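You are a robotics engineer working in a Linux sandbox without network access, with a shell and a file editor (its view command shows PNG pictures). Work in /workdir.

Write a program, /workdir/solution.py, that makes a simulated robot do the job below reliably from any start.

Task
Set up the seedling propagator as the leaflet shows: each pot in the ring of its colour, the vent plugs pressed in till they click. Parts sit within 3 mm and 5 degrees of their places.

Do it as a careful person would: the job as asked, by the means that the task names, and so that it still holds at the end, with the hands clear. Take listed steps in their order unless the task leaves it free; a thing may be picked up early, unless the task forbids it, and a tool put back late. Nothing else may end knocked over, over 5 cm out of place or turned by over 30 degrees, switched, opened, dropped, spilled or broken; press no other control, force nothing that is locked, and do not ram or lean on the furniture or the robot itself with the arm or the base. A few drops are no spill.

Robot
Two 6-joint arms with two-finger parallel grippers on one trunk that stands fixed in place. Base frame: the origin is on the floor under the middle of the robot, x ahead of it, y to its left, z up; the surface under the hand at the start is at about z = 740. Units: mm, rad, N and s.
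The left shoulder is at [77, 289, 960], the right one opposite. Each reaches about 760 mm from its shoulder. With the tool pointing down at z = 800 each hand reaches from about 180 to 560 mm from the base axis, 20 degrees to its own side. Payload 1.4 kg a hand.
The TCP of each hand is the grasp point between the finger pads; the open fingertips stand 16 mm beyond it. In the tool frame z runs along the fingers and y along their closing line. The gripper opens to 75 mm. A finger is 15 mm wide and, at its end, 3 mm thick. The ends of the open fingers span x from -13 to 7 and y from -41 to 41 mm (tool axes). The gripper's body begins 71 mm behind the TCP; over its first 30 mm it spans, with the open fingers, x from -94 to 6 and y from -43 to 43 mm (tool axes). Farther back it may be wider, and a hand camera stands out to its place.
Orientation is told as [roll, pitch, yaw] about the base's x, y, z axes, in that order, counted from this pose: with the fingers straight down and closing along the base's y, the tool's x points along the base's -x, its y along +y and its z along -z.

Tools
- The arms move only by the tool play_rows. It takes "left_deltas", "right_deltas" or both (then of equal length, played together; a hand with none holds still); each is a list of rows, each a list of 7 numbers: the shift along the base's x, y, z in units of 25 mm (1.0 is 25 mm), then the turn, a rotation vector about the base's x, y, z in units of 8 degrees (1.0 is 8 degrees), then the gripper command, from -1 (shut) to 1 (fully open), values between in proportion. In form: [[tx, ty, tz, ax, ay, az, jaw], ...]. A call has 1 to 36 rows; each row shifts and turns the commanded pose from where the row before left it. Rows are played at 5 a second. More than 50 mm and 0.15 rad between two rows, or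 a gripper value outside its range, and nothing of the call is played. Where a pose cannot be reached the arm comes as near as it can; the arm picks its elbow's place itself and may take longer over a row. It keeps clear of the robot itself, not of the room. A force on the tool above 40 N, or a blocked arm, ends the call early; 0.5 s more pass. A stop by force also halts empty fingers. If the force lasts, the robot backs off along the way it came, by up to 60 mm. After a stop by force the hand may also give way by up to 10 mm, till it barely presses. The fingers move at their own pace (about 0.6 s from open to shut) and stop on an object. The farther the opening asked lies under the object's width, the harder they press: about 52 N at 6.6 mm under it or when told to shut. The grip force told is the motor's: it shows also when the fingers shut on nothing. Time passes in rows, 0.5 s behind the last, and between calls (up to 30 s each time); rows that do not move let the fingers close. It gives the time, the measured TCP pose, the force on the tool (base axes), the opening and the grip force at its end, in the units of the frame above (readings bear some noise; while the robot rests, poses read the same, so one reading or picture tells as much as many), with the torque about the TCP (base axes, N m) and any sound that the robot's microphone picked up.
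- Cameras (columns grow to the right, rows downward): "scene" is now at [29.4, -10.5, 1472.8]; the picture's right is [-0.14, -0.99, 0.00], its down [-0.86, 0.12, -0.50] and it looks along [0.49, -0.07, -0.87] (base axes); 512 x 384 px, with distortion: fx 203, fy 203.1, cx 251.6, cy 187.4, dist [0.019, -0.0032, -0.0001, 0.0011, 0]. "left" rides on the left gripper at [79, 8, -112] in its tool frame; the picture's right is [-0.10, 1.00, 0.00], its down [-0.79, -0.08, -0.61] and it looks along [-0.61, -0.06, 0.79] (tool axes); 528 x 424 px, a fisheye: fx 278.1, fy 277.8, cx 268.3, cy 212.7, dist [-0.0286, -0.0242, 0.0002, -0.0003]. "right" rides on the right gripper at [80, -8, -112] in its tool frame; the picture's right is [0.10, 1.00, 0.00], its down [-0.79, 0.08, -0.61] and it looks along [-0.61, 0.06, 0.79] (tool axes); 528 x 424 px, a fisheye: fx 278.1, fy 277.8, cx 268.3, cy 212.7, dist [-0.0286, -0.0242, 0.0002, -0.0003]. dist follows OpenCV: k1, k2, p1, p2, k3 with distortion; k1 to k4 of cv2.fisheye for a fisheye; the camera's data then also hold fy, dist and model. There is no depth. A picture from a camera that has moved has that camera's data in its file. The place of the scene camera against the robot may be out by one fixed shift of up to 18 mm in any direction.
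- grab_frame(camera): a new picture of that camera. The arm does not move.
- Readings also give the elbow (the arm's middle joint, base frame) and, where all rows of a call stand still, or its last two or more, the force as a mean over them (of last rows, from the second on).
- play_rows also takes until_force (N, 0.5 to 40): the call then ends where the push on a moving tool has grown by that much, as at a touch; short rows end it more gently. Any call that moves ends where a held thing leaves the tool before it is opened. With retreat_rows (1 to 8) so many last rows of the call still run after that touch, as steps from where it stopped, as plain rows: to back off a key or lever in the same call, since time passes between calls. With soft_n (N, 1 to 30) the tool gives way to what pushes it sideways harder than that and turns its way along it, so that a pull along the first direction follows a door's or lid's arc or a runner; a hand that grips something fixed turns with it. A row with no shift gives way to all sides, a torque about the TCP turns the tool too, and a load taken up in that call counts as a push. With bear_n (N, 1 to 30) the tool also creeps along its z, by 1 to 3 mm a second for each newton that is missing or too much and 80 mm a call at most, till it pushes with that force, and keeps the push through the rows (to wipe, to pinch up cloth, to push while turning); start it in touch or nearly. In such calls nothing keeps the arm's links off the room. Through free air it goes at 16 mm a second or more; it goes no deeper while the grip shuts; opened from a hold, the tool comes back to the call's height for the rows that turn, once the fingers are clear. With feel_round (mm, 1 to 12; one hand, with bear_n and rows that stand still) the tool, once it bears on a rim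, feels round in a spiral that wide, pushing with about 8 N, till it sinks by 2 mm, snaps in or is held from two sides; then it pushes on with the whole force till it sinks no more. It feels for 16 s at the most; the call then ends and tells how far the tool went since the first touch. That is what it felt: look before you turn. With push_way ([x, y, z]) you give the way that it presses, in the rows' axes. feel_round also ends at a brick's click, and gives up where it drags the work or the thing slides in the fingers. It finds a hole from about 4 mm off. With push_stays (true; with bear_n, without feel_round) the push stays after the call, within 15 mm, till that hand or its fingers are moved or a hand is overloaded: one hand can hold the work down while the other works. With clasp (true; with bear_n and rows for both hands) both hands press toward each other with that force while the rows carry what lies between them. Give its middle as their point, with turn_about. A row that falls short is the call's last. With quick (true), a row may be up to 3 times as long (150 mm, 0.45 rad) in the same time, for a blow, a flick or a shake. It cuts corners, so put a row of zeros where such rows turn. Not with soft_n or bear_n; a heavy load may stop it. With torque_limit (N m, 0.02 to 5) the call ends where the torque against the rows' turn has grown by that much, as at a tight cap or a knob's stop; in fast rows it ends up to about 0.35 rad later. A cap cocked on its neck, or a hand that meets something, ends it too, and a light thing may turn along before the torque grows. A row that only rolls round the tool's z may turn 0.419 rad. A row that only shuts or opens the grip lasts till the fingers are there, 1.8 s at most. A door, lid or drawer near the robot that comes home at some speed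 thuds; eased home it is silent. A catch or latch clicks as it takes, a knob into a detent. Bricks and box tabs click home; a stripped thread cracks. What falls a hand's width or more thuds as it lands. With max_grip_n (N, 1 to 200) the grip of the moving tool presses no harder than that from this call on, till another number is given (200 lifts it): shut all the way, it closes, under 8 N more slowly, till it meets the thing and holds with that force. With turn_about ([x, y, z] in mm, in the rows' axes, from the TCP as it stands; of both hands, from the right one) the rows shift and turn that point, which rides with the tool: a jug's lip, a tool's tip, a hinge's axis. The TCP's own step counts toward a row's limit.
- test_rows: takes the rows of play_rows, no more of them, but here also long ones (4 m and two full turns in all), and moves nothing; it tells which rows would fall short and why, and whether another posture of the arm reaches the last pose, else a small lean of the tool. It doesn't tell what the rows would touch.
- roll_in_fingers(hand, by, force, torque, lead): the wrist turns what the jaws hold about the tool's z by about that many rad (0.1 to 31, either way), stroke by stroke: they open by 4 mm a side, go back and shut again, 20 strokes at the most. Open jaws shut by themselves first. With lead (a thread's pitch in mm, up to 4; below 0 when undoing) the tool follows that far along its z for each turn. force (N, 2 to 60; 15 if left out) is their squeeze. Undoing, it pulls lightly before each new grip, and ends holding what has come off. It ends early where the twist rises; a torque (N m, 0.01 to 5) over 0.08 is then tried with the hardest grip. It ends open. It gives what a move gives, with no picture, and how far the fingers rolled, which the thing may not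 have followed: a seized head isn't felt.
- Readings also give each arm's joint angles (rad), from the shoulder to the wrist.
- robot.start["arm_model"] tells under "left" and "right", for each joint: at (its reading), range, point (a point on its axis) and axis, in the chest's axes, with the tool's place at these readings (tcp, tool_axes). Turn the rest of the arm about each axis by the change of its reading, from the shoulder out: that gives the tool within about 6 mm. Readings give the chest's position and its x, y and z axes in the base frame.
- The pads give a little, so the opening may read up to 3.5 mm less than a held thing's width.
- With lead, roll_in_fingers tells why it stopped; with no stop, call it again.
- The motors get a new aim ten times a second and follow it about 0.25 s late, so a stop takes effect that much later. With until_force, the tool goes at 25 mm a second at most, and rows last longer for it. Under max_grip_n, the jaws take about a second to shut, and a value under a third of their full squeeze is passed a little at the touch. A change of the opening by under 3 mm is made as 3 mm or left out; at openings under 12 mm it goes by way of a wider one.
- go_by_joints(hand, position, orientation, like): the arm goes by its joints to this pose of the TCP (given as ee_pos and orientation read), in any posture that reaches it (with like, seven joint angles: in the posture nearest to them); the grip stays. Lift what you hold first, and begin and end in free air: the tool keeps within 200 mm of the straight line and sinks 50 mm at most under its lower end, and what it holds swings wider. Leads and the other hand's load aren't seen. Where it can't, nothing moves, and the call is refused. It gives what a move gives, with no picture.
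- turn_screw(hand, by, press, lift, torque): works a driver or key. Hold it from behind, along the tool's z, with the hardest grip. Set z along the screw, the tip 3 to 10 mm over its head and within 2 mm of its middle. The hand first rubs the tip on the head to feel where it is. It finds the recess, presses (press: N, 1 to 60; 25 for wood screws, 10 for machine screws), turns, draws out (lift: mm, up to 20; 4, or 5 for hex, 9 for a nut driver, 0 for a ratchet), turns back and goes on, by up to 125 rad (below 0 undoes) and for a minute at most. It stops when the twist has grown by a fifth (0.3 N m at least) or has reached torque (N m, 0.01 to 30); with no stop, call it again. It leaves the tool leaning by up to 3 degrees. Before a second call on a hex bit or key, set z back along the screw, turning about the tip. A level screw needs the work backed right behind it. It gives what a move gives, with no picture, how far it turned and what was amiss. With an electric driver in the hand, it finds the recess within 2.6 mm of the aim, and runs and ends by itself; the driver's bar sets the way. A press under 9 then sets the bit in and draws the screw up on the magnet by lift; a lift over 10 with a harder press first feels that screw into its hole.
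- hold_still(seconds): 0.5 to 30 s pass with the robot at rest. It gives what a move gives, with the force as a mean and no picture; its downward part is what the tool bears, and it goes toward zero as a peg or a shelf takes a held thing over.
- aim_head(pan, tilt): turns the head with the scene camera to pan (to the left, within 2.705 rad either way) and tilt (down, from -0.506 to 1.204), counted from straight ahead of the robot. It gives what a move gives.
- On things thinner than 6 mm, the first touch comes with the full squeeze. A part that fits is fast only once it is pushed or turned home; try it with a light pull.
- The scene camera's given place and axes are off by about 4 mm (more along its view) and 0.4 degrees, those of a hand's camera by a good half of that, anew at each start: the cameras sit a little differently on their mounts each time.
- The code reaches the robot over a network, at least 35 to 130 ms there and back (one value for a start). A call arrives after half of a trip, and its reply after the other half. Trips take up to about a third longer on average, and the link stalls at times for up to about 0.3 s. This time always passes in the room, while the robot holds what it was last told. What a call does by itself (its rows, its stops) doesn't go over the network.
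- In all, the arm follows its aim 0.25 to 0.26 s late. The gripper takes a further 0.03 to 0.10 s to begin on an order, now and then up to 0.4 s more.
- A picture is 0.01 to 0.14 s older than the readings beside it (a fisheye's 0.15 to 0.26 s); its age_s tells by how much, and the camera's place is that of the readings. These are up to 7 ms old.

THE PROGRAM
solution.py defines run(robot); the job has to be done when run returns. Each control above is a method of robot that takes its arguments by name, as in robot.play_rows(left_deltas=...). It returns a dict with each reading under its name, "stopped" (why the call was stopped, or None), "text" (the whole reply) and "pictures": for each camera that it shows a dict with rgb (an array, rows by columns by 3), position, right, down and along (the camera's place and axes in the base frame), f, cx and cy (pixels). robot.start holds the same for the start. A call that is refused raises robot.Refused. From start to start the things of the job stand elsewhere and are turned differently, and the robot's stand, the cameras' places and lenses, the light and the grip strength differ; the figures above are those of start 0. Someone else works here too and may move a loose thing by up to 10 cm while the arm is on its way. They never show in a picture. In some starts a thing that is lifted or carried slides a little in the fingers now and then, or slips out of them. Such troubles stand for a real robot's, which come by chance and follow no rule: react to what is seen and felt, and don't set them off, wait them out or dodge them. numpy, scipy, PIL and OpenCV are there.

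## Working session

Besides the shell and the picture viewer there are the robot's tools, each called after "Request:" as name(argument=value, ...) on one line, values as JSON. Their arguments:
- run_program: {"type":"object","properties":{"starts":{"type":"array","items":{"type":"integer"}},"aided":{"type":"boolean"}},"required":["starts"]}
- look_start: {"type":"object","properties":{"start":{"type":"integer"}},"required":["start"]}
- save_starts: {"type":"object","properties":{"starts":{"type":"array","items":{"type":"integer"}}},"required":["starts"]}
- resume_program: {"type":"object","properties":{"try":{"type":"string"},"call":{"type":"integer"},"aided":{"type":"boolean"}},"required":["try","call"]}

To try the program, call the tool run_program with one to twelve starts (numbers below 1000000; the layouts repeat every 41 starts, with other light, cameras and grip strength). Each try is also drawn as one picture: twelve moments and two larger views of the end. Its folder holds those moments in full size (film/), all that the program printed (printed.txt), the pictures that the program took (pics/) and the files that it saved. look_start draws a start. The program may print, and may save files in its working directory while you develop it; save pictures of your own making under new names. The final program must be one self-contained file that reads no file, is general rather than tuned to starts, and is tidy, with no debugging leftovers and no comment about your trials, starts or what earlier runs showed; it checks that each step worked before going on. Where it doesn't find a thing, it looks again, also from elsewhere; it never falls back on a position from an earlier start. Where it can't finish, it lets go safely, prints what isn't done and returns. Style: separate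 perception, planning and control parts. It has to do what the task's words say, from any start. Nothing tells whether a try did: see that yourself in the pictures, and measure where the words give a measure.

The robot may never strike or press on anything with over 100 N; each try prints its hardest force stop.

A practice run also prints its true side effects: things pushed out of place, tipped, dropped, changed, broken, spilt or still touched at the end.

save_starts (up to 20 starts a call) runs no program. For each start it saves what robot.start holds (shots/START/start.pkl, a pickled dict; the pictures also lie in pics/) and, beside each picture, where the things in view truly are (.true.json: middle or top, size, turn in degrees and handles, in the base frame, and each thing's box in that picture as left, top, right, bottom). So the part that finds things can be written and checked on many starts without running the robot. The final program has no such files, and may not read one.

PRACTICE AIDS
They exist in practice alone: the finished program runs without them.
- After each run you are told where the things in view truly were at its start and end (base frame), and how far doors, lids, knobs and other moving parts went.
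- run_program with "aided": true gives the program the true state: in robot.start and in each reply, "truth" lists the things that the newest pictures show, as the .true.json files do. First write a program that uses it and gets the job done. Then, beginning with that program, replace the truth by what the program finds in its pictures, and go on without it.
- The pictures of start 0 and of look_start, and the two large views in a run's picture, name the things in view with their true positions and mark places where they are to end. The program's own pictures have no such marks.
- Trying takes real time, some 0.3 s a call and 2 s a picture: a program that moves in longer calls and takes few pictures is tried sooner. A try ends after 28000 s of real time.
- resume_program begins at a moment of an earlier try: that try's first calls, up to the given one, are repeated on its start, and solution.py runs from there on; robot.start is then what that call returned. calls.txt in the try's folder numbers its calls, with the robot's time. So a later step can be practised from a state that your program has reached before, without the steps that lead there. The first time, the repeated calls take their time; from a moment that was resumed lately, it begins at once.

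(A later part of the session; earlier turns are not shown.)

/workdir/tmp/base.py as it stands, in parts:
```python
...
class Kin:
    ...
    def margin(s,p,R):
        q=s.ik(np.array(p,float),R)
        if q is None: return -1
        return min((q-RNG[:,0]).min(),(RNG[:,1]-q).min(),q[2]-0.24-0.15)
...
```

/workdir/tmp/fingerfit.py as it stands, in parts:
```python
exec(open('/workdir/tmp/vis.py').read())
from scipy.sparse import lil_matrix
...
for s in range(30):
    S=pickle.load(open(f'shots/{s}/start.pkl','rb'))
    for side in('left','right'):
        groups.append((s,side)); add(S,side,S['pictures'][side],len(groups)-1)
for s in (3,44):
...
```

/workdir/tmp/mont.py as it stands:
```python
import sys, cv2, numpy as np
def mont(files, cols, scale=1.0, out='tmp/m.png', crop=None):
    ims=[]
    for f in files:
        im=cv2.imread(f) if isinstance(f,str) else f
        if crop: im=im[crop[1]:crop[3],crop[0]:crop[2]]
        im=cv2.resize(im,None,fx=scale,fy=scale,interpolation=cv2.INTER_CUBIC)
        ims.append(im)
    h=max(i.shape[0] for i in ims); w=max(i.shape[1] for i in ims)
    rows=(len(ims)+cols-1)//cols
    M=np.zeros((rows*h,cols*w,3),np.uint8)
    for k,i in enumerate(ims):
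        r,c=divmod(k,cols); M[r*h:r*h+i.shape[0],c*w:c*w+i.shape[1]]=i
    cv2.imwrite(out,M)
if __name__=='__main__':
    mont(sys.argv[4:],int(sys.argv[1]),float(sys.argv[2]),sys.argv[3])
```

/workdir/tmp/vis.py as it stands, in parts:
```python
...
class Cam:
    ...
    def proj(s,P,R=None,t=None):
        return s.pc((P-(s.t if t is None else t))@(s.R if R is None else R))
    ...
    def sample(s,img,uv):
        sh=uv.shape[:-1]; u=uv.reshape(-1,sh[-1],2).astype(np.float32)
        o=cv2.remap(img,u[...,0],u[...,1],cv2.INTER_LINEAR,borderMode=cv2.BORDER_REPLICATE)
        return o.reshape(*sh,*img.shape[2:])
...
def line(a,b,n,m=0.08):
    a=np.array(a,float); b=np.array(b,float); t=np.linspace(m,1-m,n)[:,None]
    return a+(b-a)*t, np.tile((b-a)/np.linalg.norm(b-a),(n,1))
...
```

View /workdir/tmp/m.png

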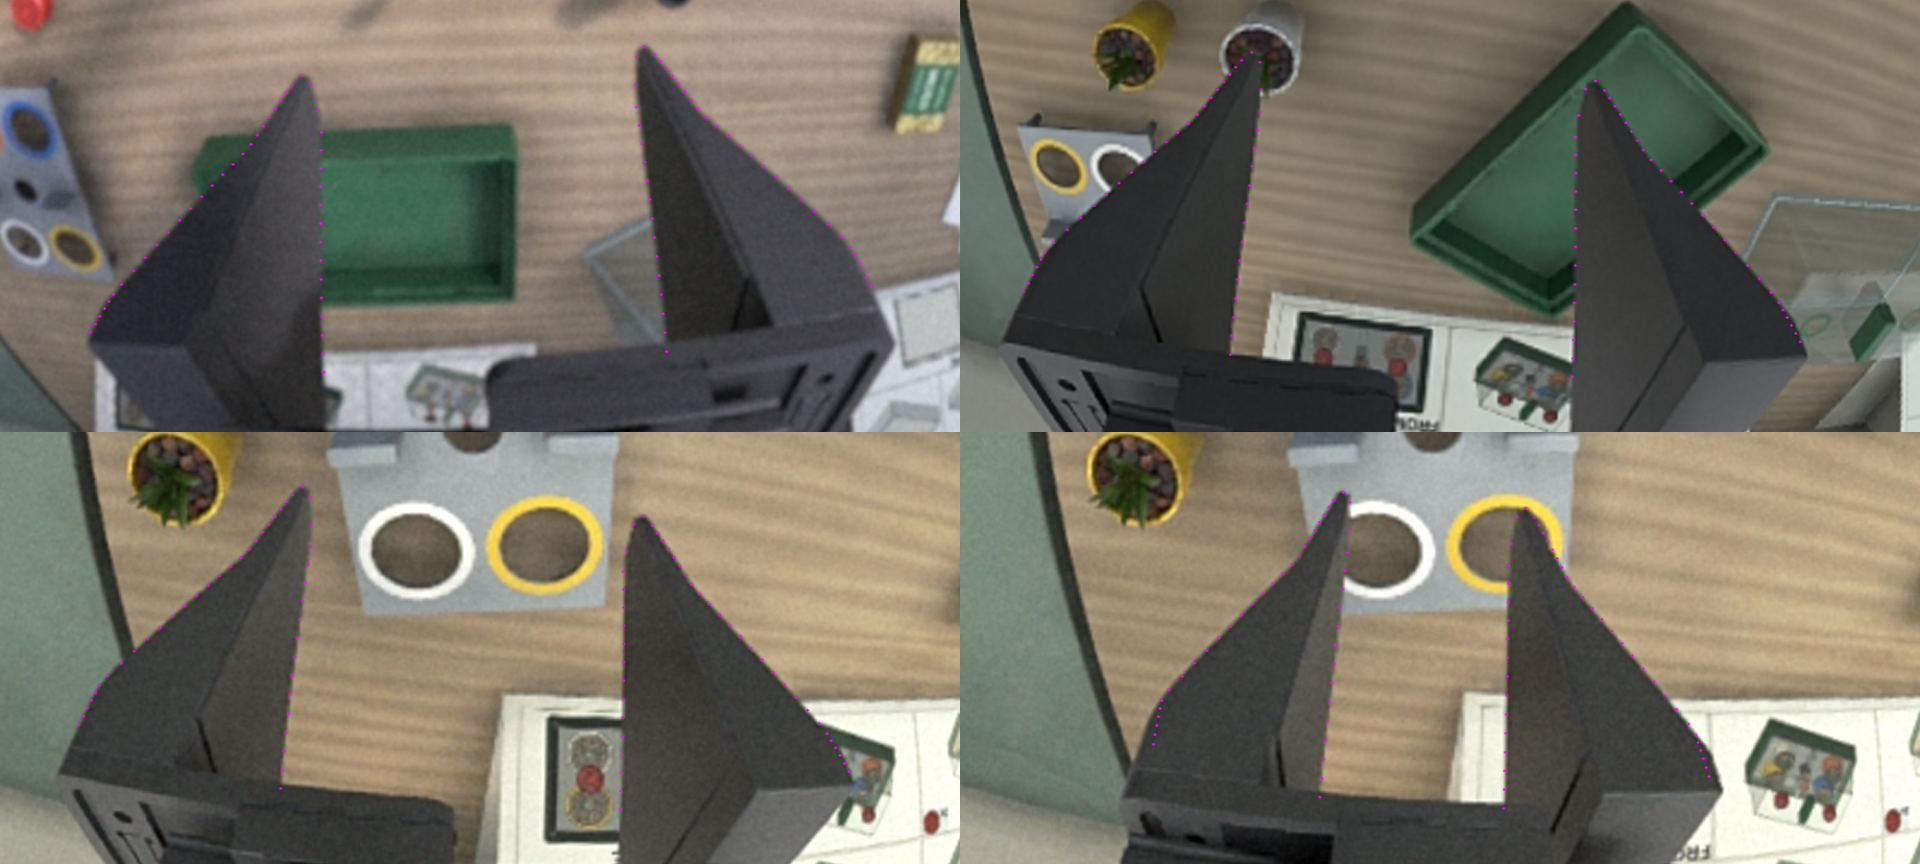

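```bash
cd /workdir; cat > tmp/t.py <<'E'
exec(open('tmp/vis.py').read())
names=['tray','rack','dome','orange seedling','white seedling pot','blue seedling','yellow seedling','gauge','float','vent']
H={(n,c):np.zeros((100,100)) for n in names for c in 'hs'}; C={k:np.zeros((100,100,3)) for k in H}
for s in range(30):
    S=pickle.load(open(f'shots/{s}/start.pkl','rb')); o=[]
    for c in ['scene','left','right']:
        cam=Cam(S['pictures'][c]); x=cv2.GaussianBlur(cam.rgb,(0,0),0.7); lg=np.log(x+12); uv=np.stack([lg[...,0]-lg[...,1],lg[...,2]-lg[...,1]],-1)
        X,Y=np.meshgrid(np.arange(330,650,8.),np.arange(-350,350,8.)); p=cam.proj(np.stack([X,Y,0*X+740],-1)); ok=(p>0).all(-1)&(p[...,0]<500)&(p[...,1]<380)
        w=cam.sample(uv,p)[ok]; l=cam.sample(x,p)[ok].mean(1); k=(w[:,0]>0.02)&(w[:,0]<0.35)&(w[:,1]<-0.05)&(w[:,1]>-0.5)&(l>55)
        m=np.median(w[k],0); L=np.median(l[k]); o.append(np.r_[m,L]); uv=uv-m+[0.14,-0.2]
        for t in json.load(open(f'shots/{s}/pics/000_{c}.true.json'))['things']:
            for n in names:
                if n in t['name'] and 'box' in t:
                    b=t['box']; d=uv[b[1]:b[3]+1,b[0]:b[2]+1].reshape(-1,2); col=x[b[1]:b[3]+1,b[0]:b[2]+1].reshape(-1,3)*140/L
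                    i=np.clip(((d+[1.1,1.7])/2.6*100).astype(int),0,99); key=(n,'s' if c=='scene' else 'h')
                    np.add.at(H[key],(i[:,1],i[:,0]),1); np.add.at(C[key],(i[:,1],i[:,0]),col)
    if s<12: print(s,np.array(o).ravel())
ims=[]
for c in 'hs':
  for n in names:
    h=H[n,c]; a=np.clip(np.log1p(h)/np.log1p(np.percentile(h[h>0],92)),0,1)[...,None]**2; col=np.clip(C[n,c]/np.maximum(h,1)[...,None],0,255)
    im=cv2.resize((255*(1-a)+a*col).astype(np.uint8)[::-1,:,::-1],None,fx=3.8,fy=3.8,interpolation=cv2.INTER_NEAREST)
    for g in np.arange(-1.5,1.6,0.5):
        u=int((g+1.1)/2.6*380); v=int(380-(g+1.7)/2.6*380); cv2.line(im,(u,0),(u,380),(200,200,200) if g else(90,90,90)); cv2.line(im,(0,v),(380,v),(200,200,200) if g else(90,90,90))
    cv2.putText(im,n+' '+c,(5,15),0,0.5,(0,0,0)); cv2.rectangle(im,(0,0),(379,379),(0,0,0)); ims.append(im)
mont(ims,5,1,'tmp/m.png')
E
python3 tmp/t.py
```

```text
0 [  0.1   -0.11 131.53   0.11  -0.1  144.83   0.12  -0.12 141.29]
1 [  0.12  -0.15 117.35   0.12  -0.16 124.21   0.11  -0.15 110.99]
2 [  0.06  -0.09 103.66   0.1   -0.14 129.75   0.11  -0.11 109.96]
3 [  0.14  -0.19 109.86   0.08  -0.19 133.29   0.1   -0.19 149.76]
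4 [  0.19  -0.17  92.47   0.15  -0.19  91.99   0.14  -0.19 123.  ]
5 [  0.09  -0.15 129.22   0.11  -0.2  117.7    0.11  -0.15 128.05]
6 [  0.08  -0.16 109.48   0.12  -0.17 127.4    0.08  -0.15 118.6 ]
7 [  0.07  -0.15 105.89   0.07  -0.14  95.29   0.08  -0.12 102.59]
8 [  0.08  -0.15 130.24   0.1   -0.17 110.96   0.07  -0.15 135.22]
9 [  0.12  -0.18 106.13   0.11  -0.18 110.19   0.11  -0.17 113.62]
10 [  0.08  -0.19 107.02   0.13  -0.2  116.71   0.2   -0.26 116.13]
11 [  0.1   -0.15 116.94   0.12  -0.16 133.22   0.15  -0.17 112.74]
```

View /workdir/tmp/m.png

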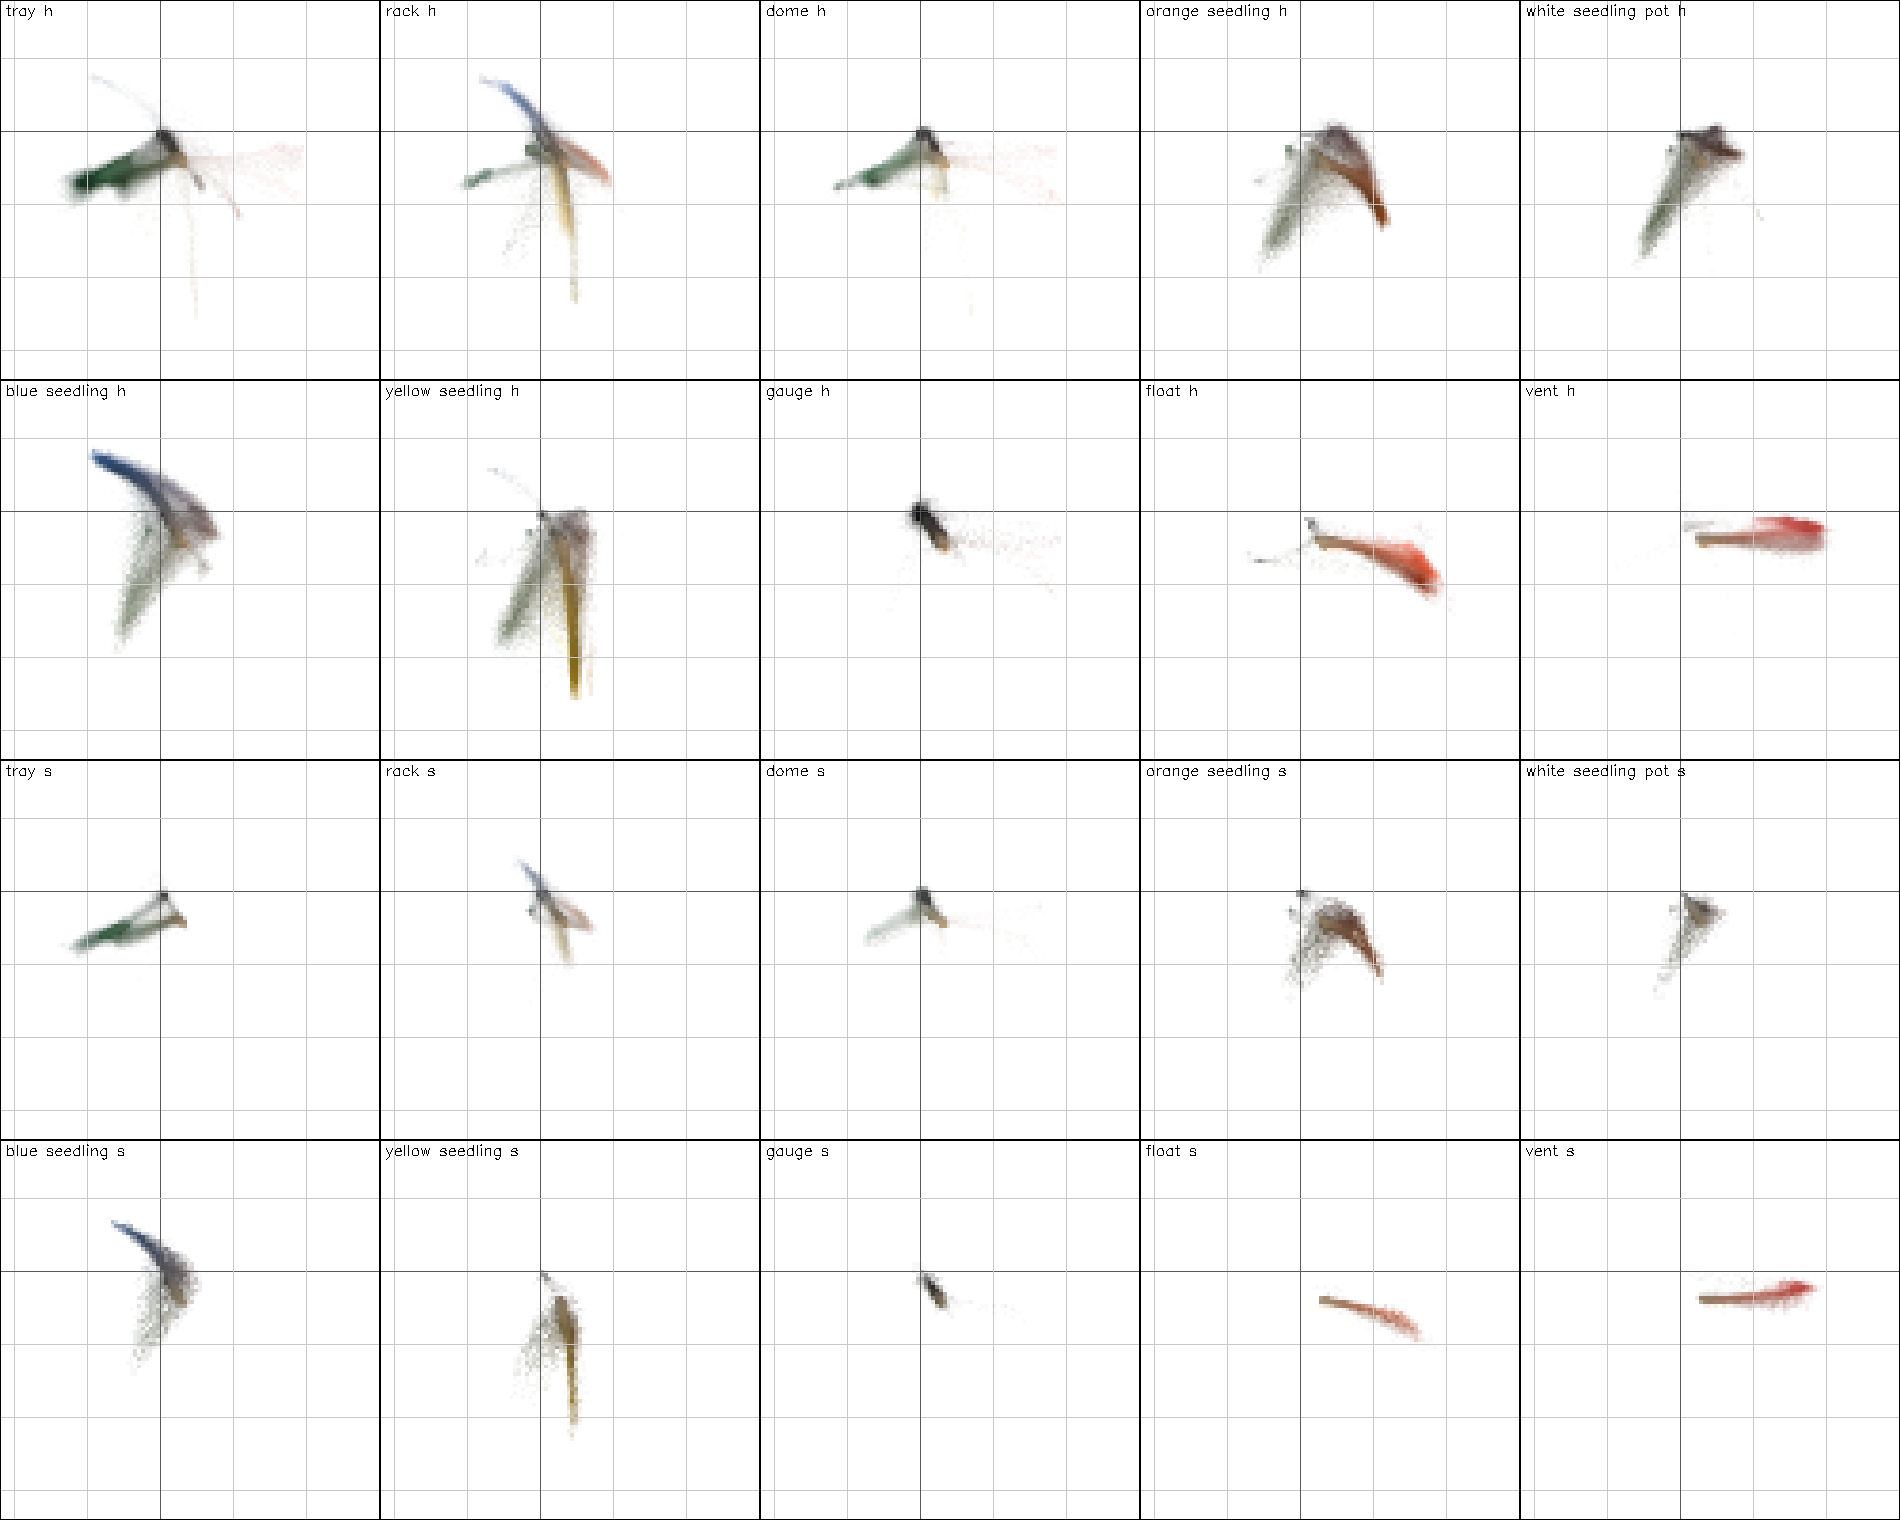

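```bash
mkdir -p /workdir/src; cd /workdir; cat > src/a_geometry.py <<'E'
"""Sets up the seedling propagator: rack, gauge tube, float, four pots, dome and two vent plugs.

The file has four parts: models (geometry of the parts and of the arms), perception (finding the parts and fitting
their outlines to the pictures), planning (grasps, free places and paths) and control (moves and the job's steps).
Units are mm and rad. A pose is a 4 x 4 matrix.
"""
import itertools

import cv2
import numpy as np
from scipy import ndimage
from scipy.spatial import ConvexHull
from scipy.spatial.transform import Rotation

TABLE = 740.0
DEG = np.pi / 180
UP = np.array([0.0, 0.0, 1.0])


# ======================================================================================================================
# Models
# ======================================================================================================================

def turn(vector):
    return cv2.Rodrigues(np.asarray(vector, float))[0]


def turn_vector(matrix):
    return Rotation.from_matrix(matrix).as_rotvec()


def about_x(angle):
    return turn([angle, 0, 0])


def about_y(angle):
    return turn([0, angle, 0])


def about_z(angle):
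    return turn([0, 0, angle])


def make_pose(position=(0, 0, 0), axes=None):
    pose = np.eye(4)
    pose[:3, 3] = position
    if axes is not None:
        pose[:3, :3] = axes
    return pose


def inverse(pose):
    return make_pose(-pose[:3, :3].T @ pose[:3, 3], pose[:3, :3].T)


def carry(pose, points):
    return np.asarray(points, float) @ pose[:3, :3].T + pose[:3, 3]


def shifted(pose, shift):
    return make_pose(pose[:3, 3] + shift, pose[:3, :3])


def nudged(pose, step):
    """The pose after a shift (step[:3]) and a turn about its own origin (step[3:]), both in its parent's axes."""
    return make_pose(pose[:3, 3] + step[:3], turn(step[3:]) @ pose[:3, :3])


def step_between(start, end):
    return np.r_[end[:3, 3] - start[:3, 3], turn_vector(end[:3, :3] @ start[:3, :3].T)]


def heading(pose):
    return np.arctan2(pose[1, 0], pose[0, 0])


def lean(pose):
    return np.arccos(np.clip(pose[2, 2], -1, 1))


def length(vector):
    return np.linalg.norm(vector, axis=-1)


def unit(vector):
    return vector / np.maximum(length(vector), 1e-9)[..., None]


def ramp(value, start, end):
    return np.clip((value - start) / (end - start), 0, 1)


def circle(radius, z, centre=(0, 0), count=40):
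    angle = np.arange(count) * 2 * np.pi / count
    return np.c_[centre[0] + radius * np.cos(angle), centre[1] + radius * np.sin(angle), np.full(count, float(z))]


def rectangle(half_x, half_y, z):
    return np.array([[half_x, half_y, z], [-half_x, half_y, z], [-half_x, -half_y, z], [half_x, -half_y, z]], float)


class Solid:
    """A convex piece of a part. Its outline is looked for in pictures if it has a colour."""

    def __init__(self, vertices, colour=None, clear=False):
        self.vertices = np.asarray(vertices, float)
        self.colour, self.clear = colour, clear
        self.planes = np.unique(ConvexHull(self.vertices).equations.round(5), axis=0)
        self.centre = (self.vertices.min(0) + self.vertices.max(0)) / 2
        self.radius = length(self.vertices - self.centre).max()

    def distance(self, points):
        """About the distance of points from the solid, below zero inside it."""
        return (points @ self.planes[:, :3].T + self.planes[:, 3]).max(-1)

    def blocks(self, eye, points, grown):
        """Which of the sight lines from the eye to the points pass through the solid, grown by a margin."""
        sight = points - eye
        near = length(np.cross(unit(sight), self.centre - eye)) < self.radius + 2 * abs(grown)
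        if near.any():
            height = self.planes[:, :3] @ eye + self.planes[:, 3] - grown
            rate = sight[near] @ self.planes[:, :3].T
            crossing = -height / np.where(np.abs(rate) < 1e-9, 1e-9, rate)
            enter = np.where(rate <= -1e-9, crossing, 0).max(1)
            leave = np.where(rate > -1e-9, crossing, 1).min(1)
            near[near] = enter < leave
        return near

    def outline(self, eye):
        """The vertices on the solid's silhouette, in order."""
        along = unit(self.centre - eye)
        side = unit(np.cross(along, [0.31, 0.95, 0.04]))
        sight = self.vertices - eye
        flat = sight @ np.array([side, np.cross(along, side)]).T / np.maximum(sight @ along, 1)[:, None]
        return self.vertices[cv2.convexHull(flat.astype(np.float32), returnPoints=False).ravel()]


def box(xs, ys, zs, colour=None, clear=False):
    return Solid(list(itertools.product(xs, ys, zs)), colour, clear)


def lathe(profile, colour=None, count=40):
    """A convex solid of revolution, from (radius, height) pairs."""
    return Solid(np.vstack([circle(radius, z, count=count) for radius, z in profile]), colour)


class Mark:
    """A closed level line on a part that shows as an edge, with a colour on its inner or its outer side.

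    With only = 1 (or -1) it is used just where its outward normal points toward (or away from) the eye.
    """

    def __init__(self, corners, colour, inside, only=0):
        self.corners, self.colour, self.inside, self.only = corners, colour, inside, only
E
cat > tmp/geomfit.py <<'E'
# development tool: bundle fit of part dimensions from edge measurements
exec(open('/workdir/src/a_geometry.py').read())
import pickle, json, glob, sys
sys.path.insert(0,'/workdir/tmp')
_ns={}; exec(open('/workdir/tmp/vis.py').read(),_ns); Cam,find_edges,draw,mont,Rof=[_ns[k] for k in('Cam','find_edges','draw','mont','Rof')]
np.set_printoptions(precision=2,suppress=True,linewidth=160)
def side_view(cam,T,part,rmax,zmax,k=8):
    # picture resampled on the upright plane through the axis, square to the level line of sight
    d=part[:3,3]-T[:3,3]; d[2]=0; s=unit(np.cross(d,UP))
    r,z=np.meshgrid(np.arange(-rmax,rmax,1/k),np.arange(zmax,-8,-1/k))
    P=part[:3,3]+r[...,None]*s+z[...,None]*UP
    im=cam.sample(cam.rgb,cam.proj(P,T[:3,:3],T[:3,3])); im=(255*(im/255)**0.7).astype(np.uint8)[...,::-1].copy()
    for zz in range(0,int(zmax),2): cv2.line(im,(0,int((zmax-zz)*k)),(8 if zz%10 else 30,int((zmax-zz)*k)),(255,255,255))
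    for rr in range(-int(rmax)//2*2,int(rmax),2): cv2.line(im,(int((rr+rmax)*k),0),(int((rr+rmax)*k),8 if rr%10 else 25),(255,255,255))
    return im
E
cat > tmp/t.py <<'E'
exec(open('/workdir/tmp/geomfit.py').read())
V=pickle.load(open('tmp/rackviews.pkl','rb'))
tray=make_pose([369,18,740],about_z(99*DEG)); ims=[]
sc=[]
for i,v in enumerate(V[:37]):
    cam=Cam(v['e']['pics']['right']); T=make_pose(v['Ro']@v['t']+v['to'],v['Ro']@v['R']); uv=cam.proj(carry(tray,rectangle(101,66,34)),T[:3,:3],T[:3,3])
    sc.append((uv[:,1].max()+1000*((uv[:,0]<20)|(uv[:,0]>500)|(uv[:,1]<5)).any(),i))
for _,i in sorted(sc)[:4]:
    v=V[i]; cam=Cam(v['e']['pics']['right']); T=make_pose(v['Ro']@v['t']+v['to'],v['Ro']@v['R']); print(i,carry(inverse(tray),T[:3,3]))
    X,Y=np.meshgrid(np.arange(-120,120,0.27),np.arange(85,-85,-0.27))
    im=cam.sample(cam.rgb,cam.proj(carry(tray,np.stack([X,Y,0*X+34],-1)),T[:3,:3],T[:3,3])); ims.append((255*(im/255)**0.6).astype(np.uint8)[...,::-1])
mont(ims,2,1,'tmp/m.png')
F=sorted(glob.glob('runs/005_start3/pics/*.png'))[3:]
def crop(i,b,k=4): 
    x=cv2.rotate(cv2.imread(F[i]),cv2.ROTATE_180)[b[1]:b[3],b[0]:b[2]]; return cv2.resize((255*(x/255.)**0.7).astype(np.uint8),None,fx=k,fy=k,interpolation=cv2.INTER_CUBIC)
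mont([crop(15,(215,285,335,385)),crop(17,(225,295,345,395)),crop(19,(260,280,380,380)),crop(25,(325,205,445,305)),crop(21,(105,270,225,370)),crop(8,(135,280,255,380)),crop(5,(200,235,320,335)),crop(8,(200,160,320,260))],4,1,'tmp/m2.png')
E
python3 tmp/t.py
```

```text
25 [-387.3   -49.2   313.39]
23 [-320.98  133.49  217.6 ]
29 [-341.92  -41.43  219.51]
31 [-322.81  -58.2   234.83]
```

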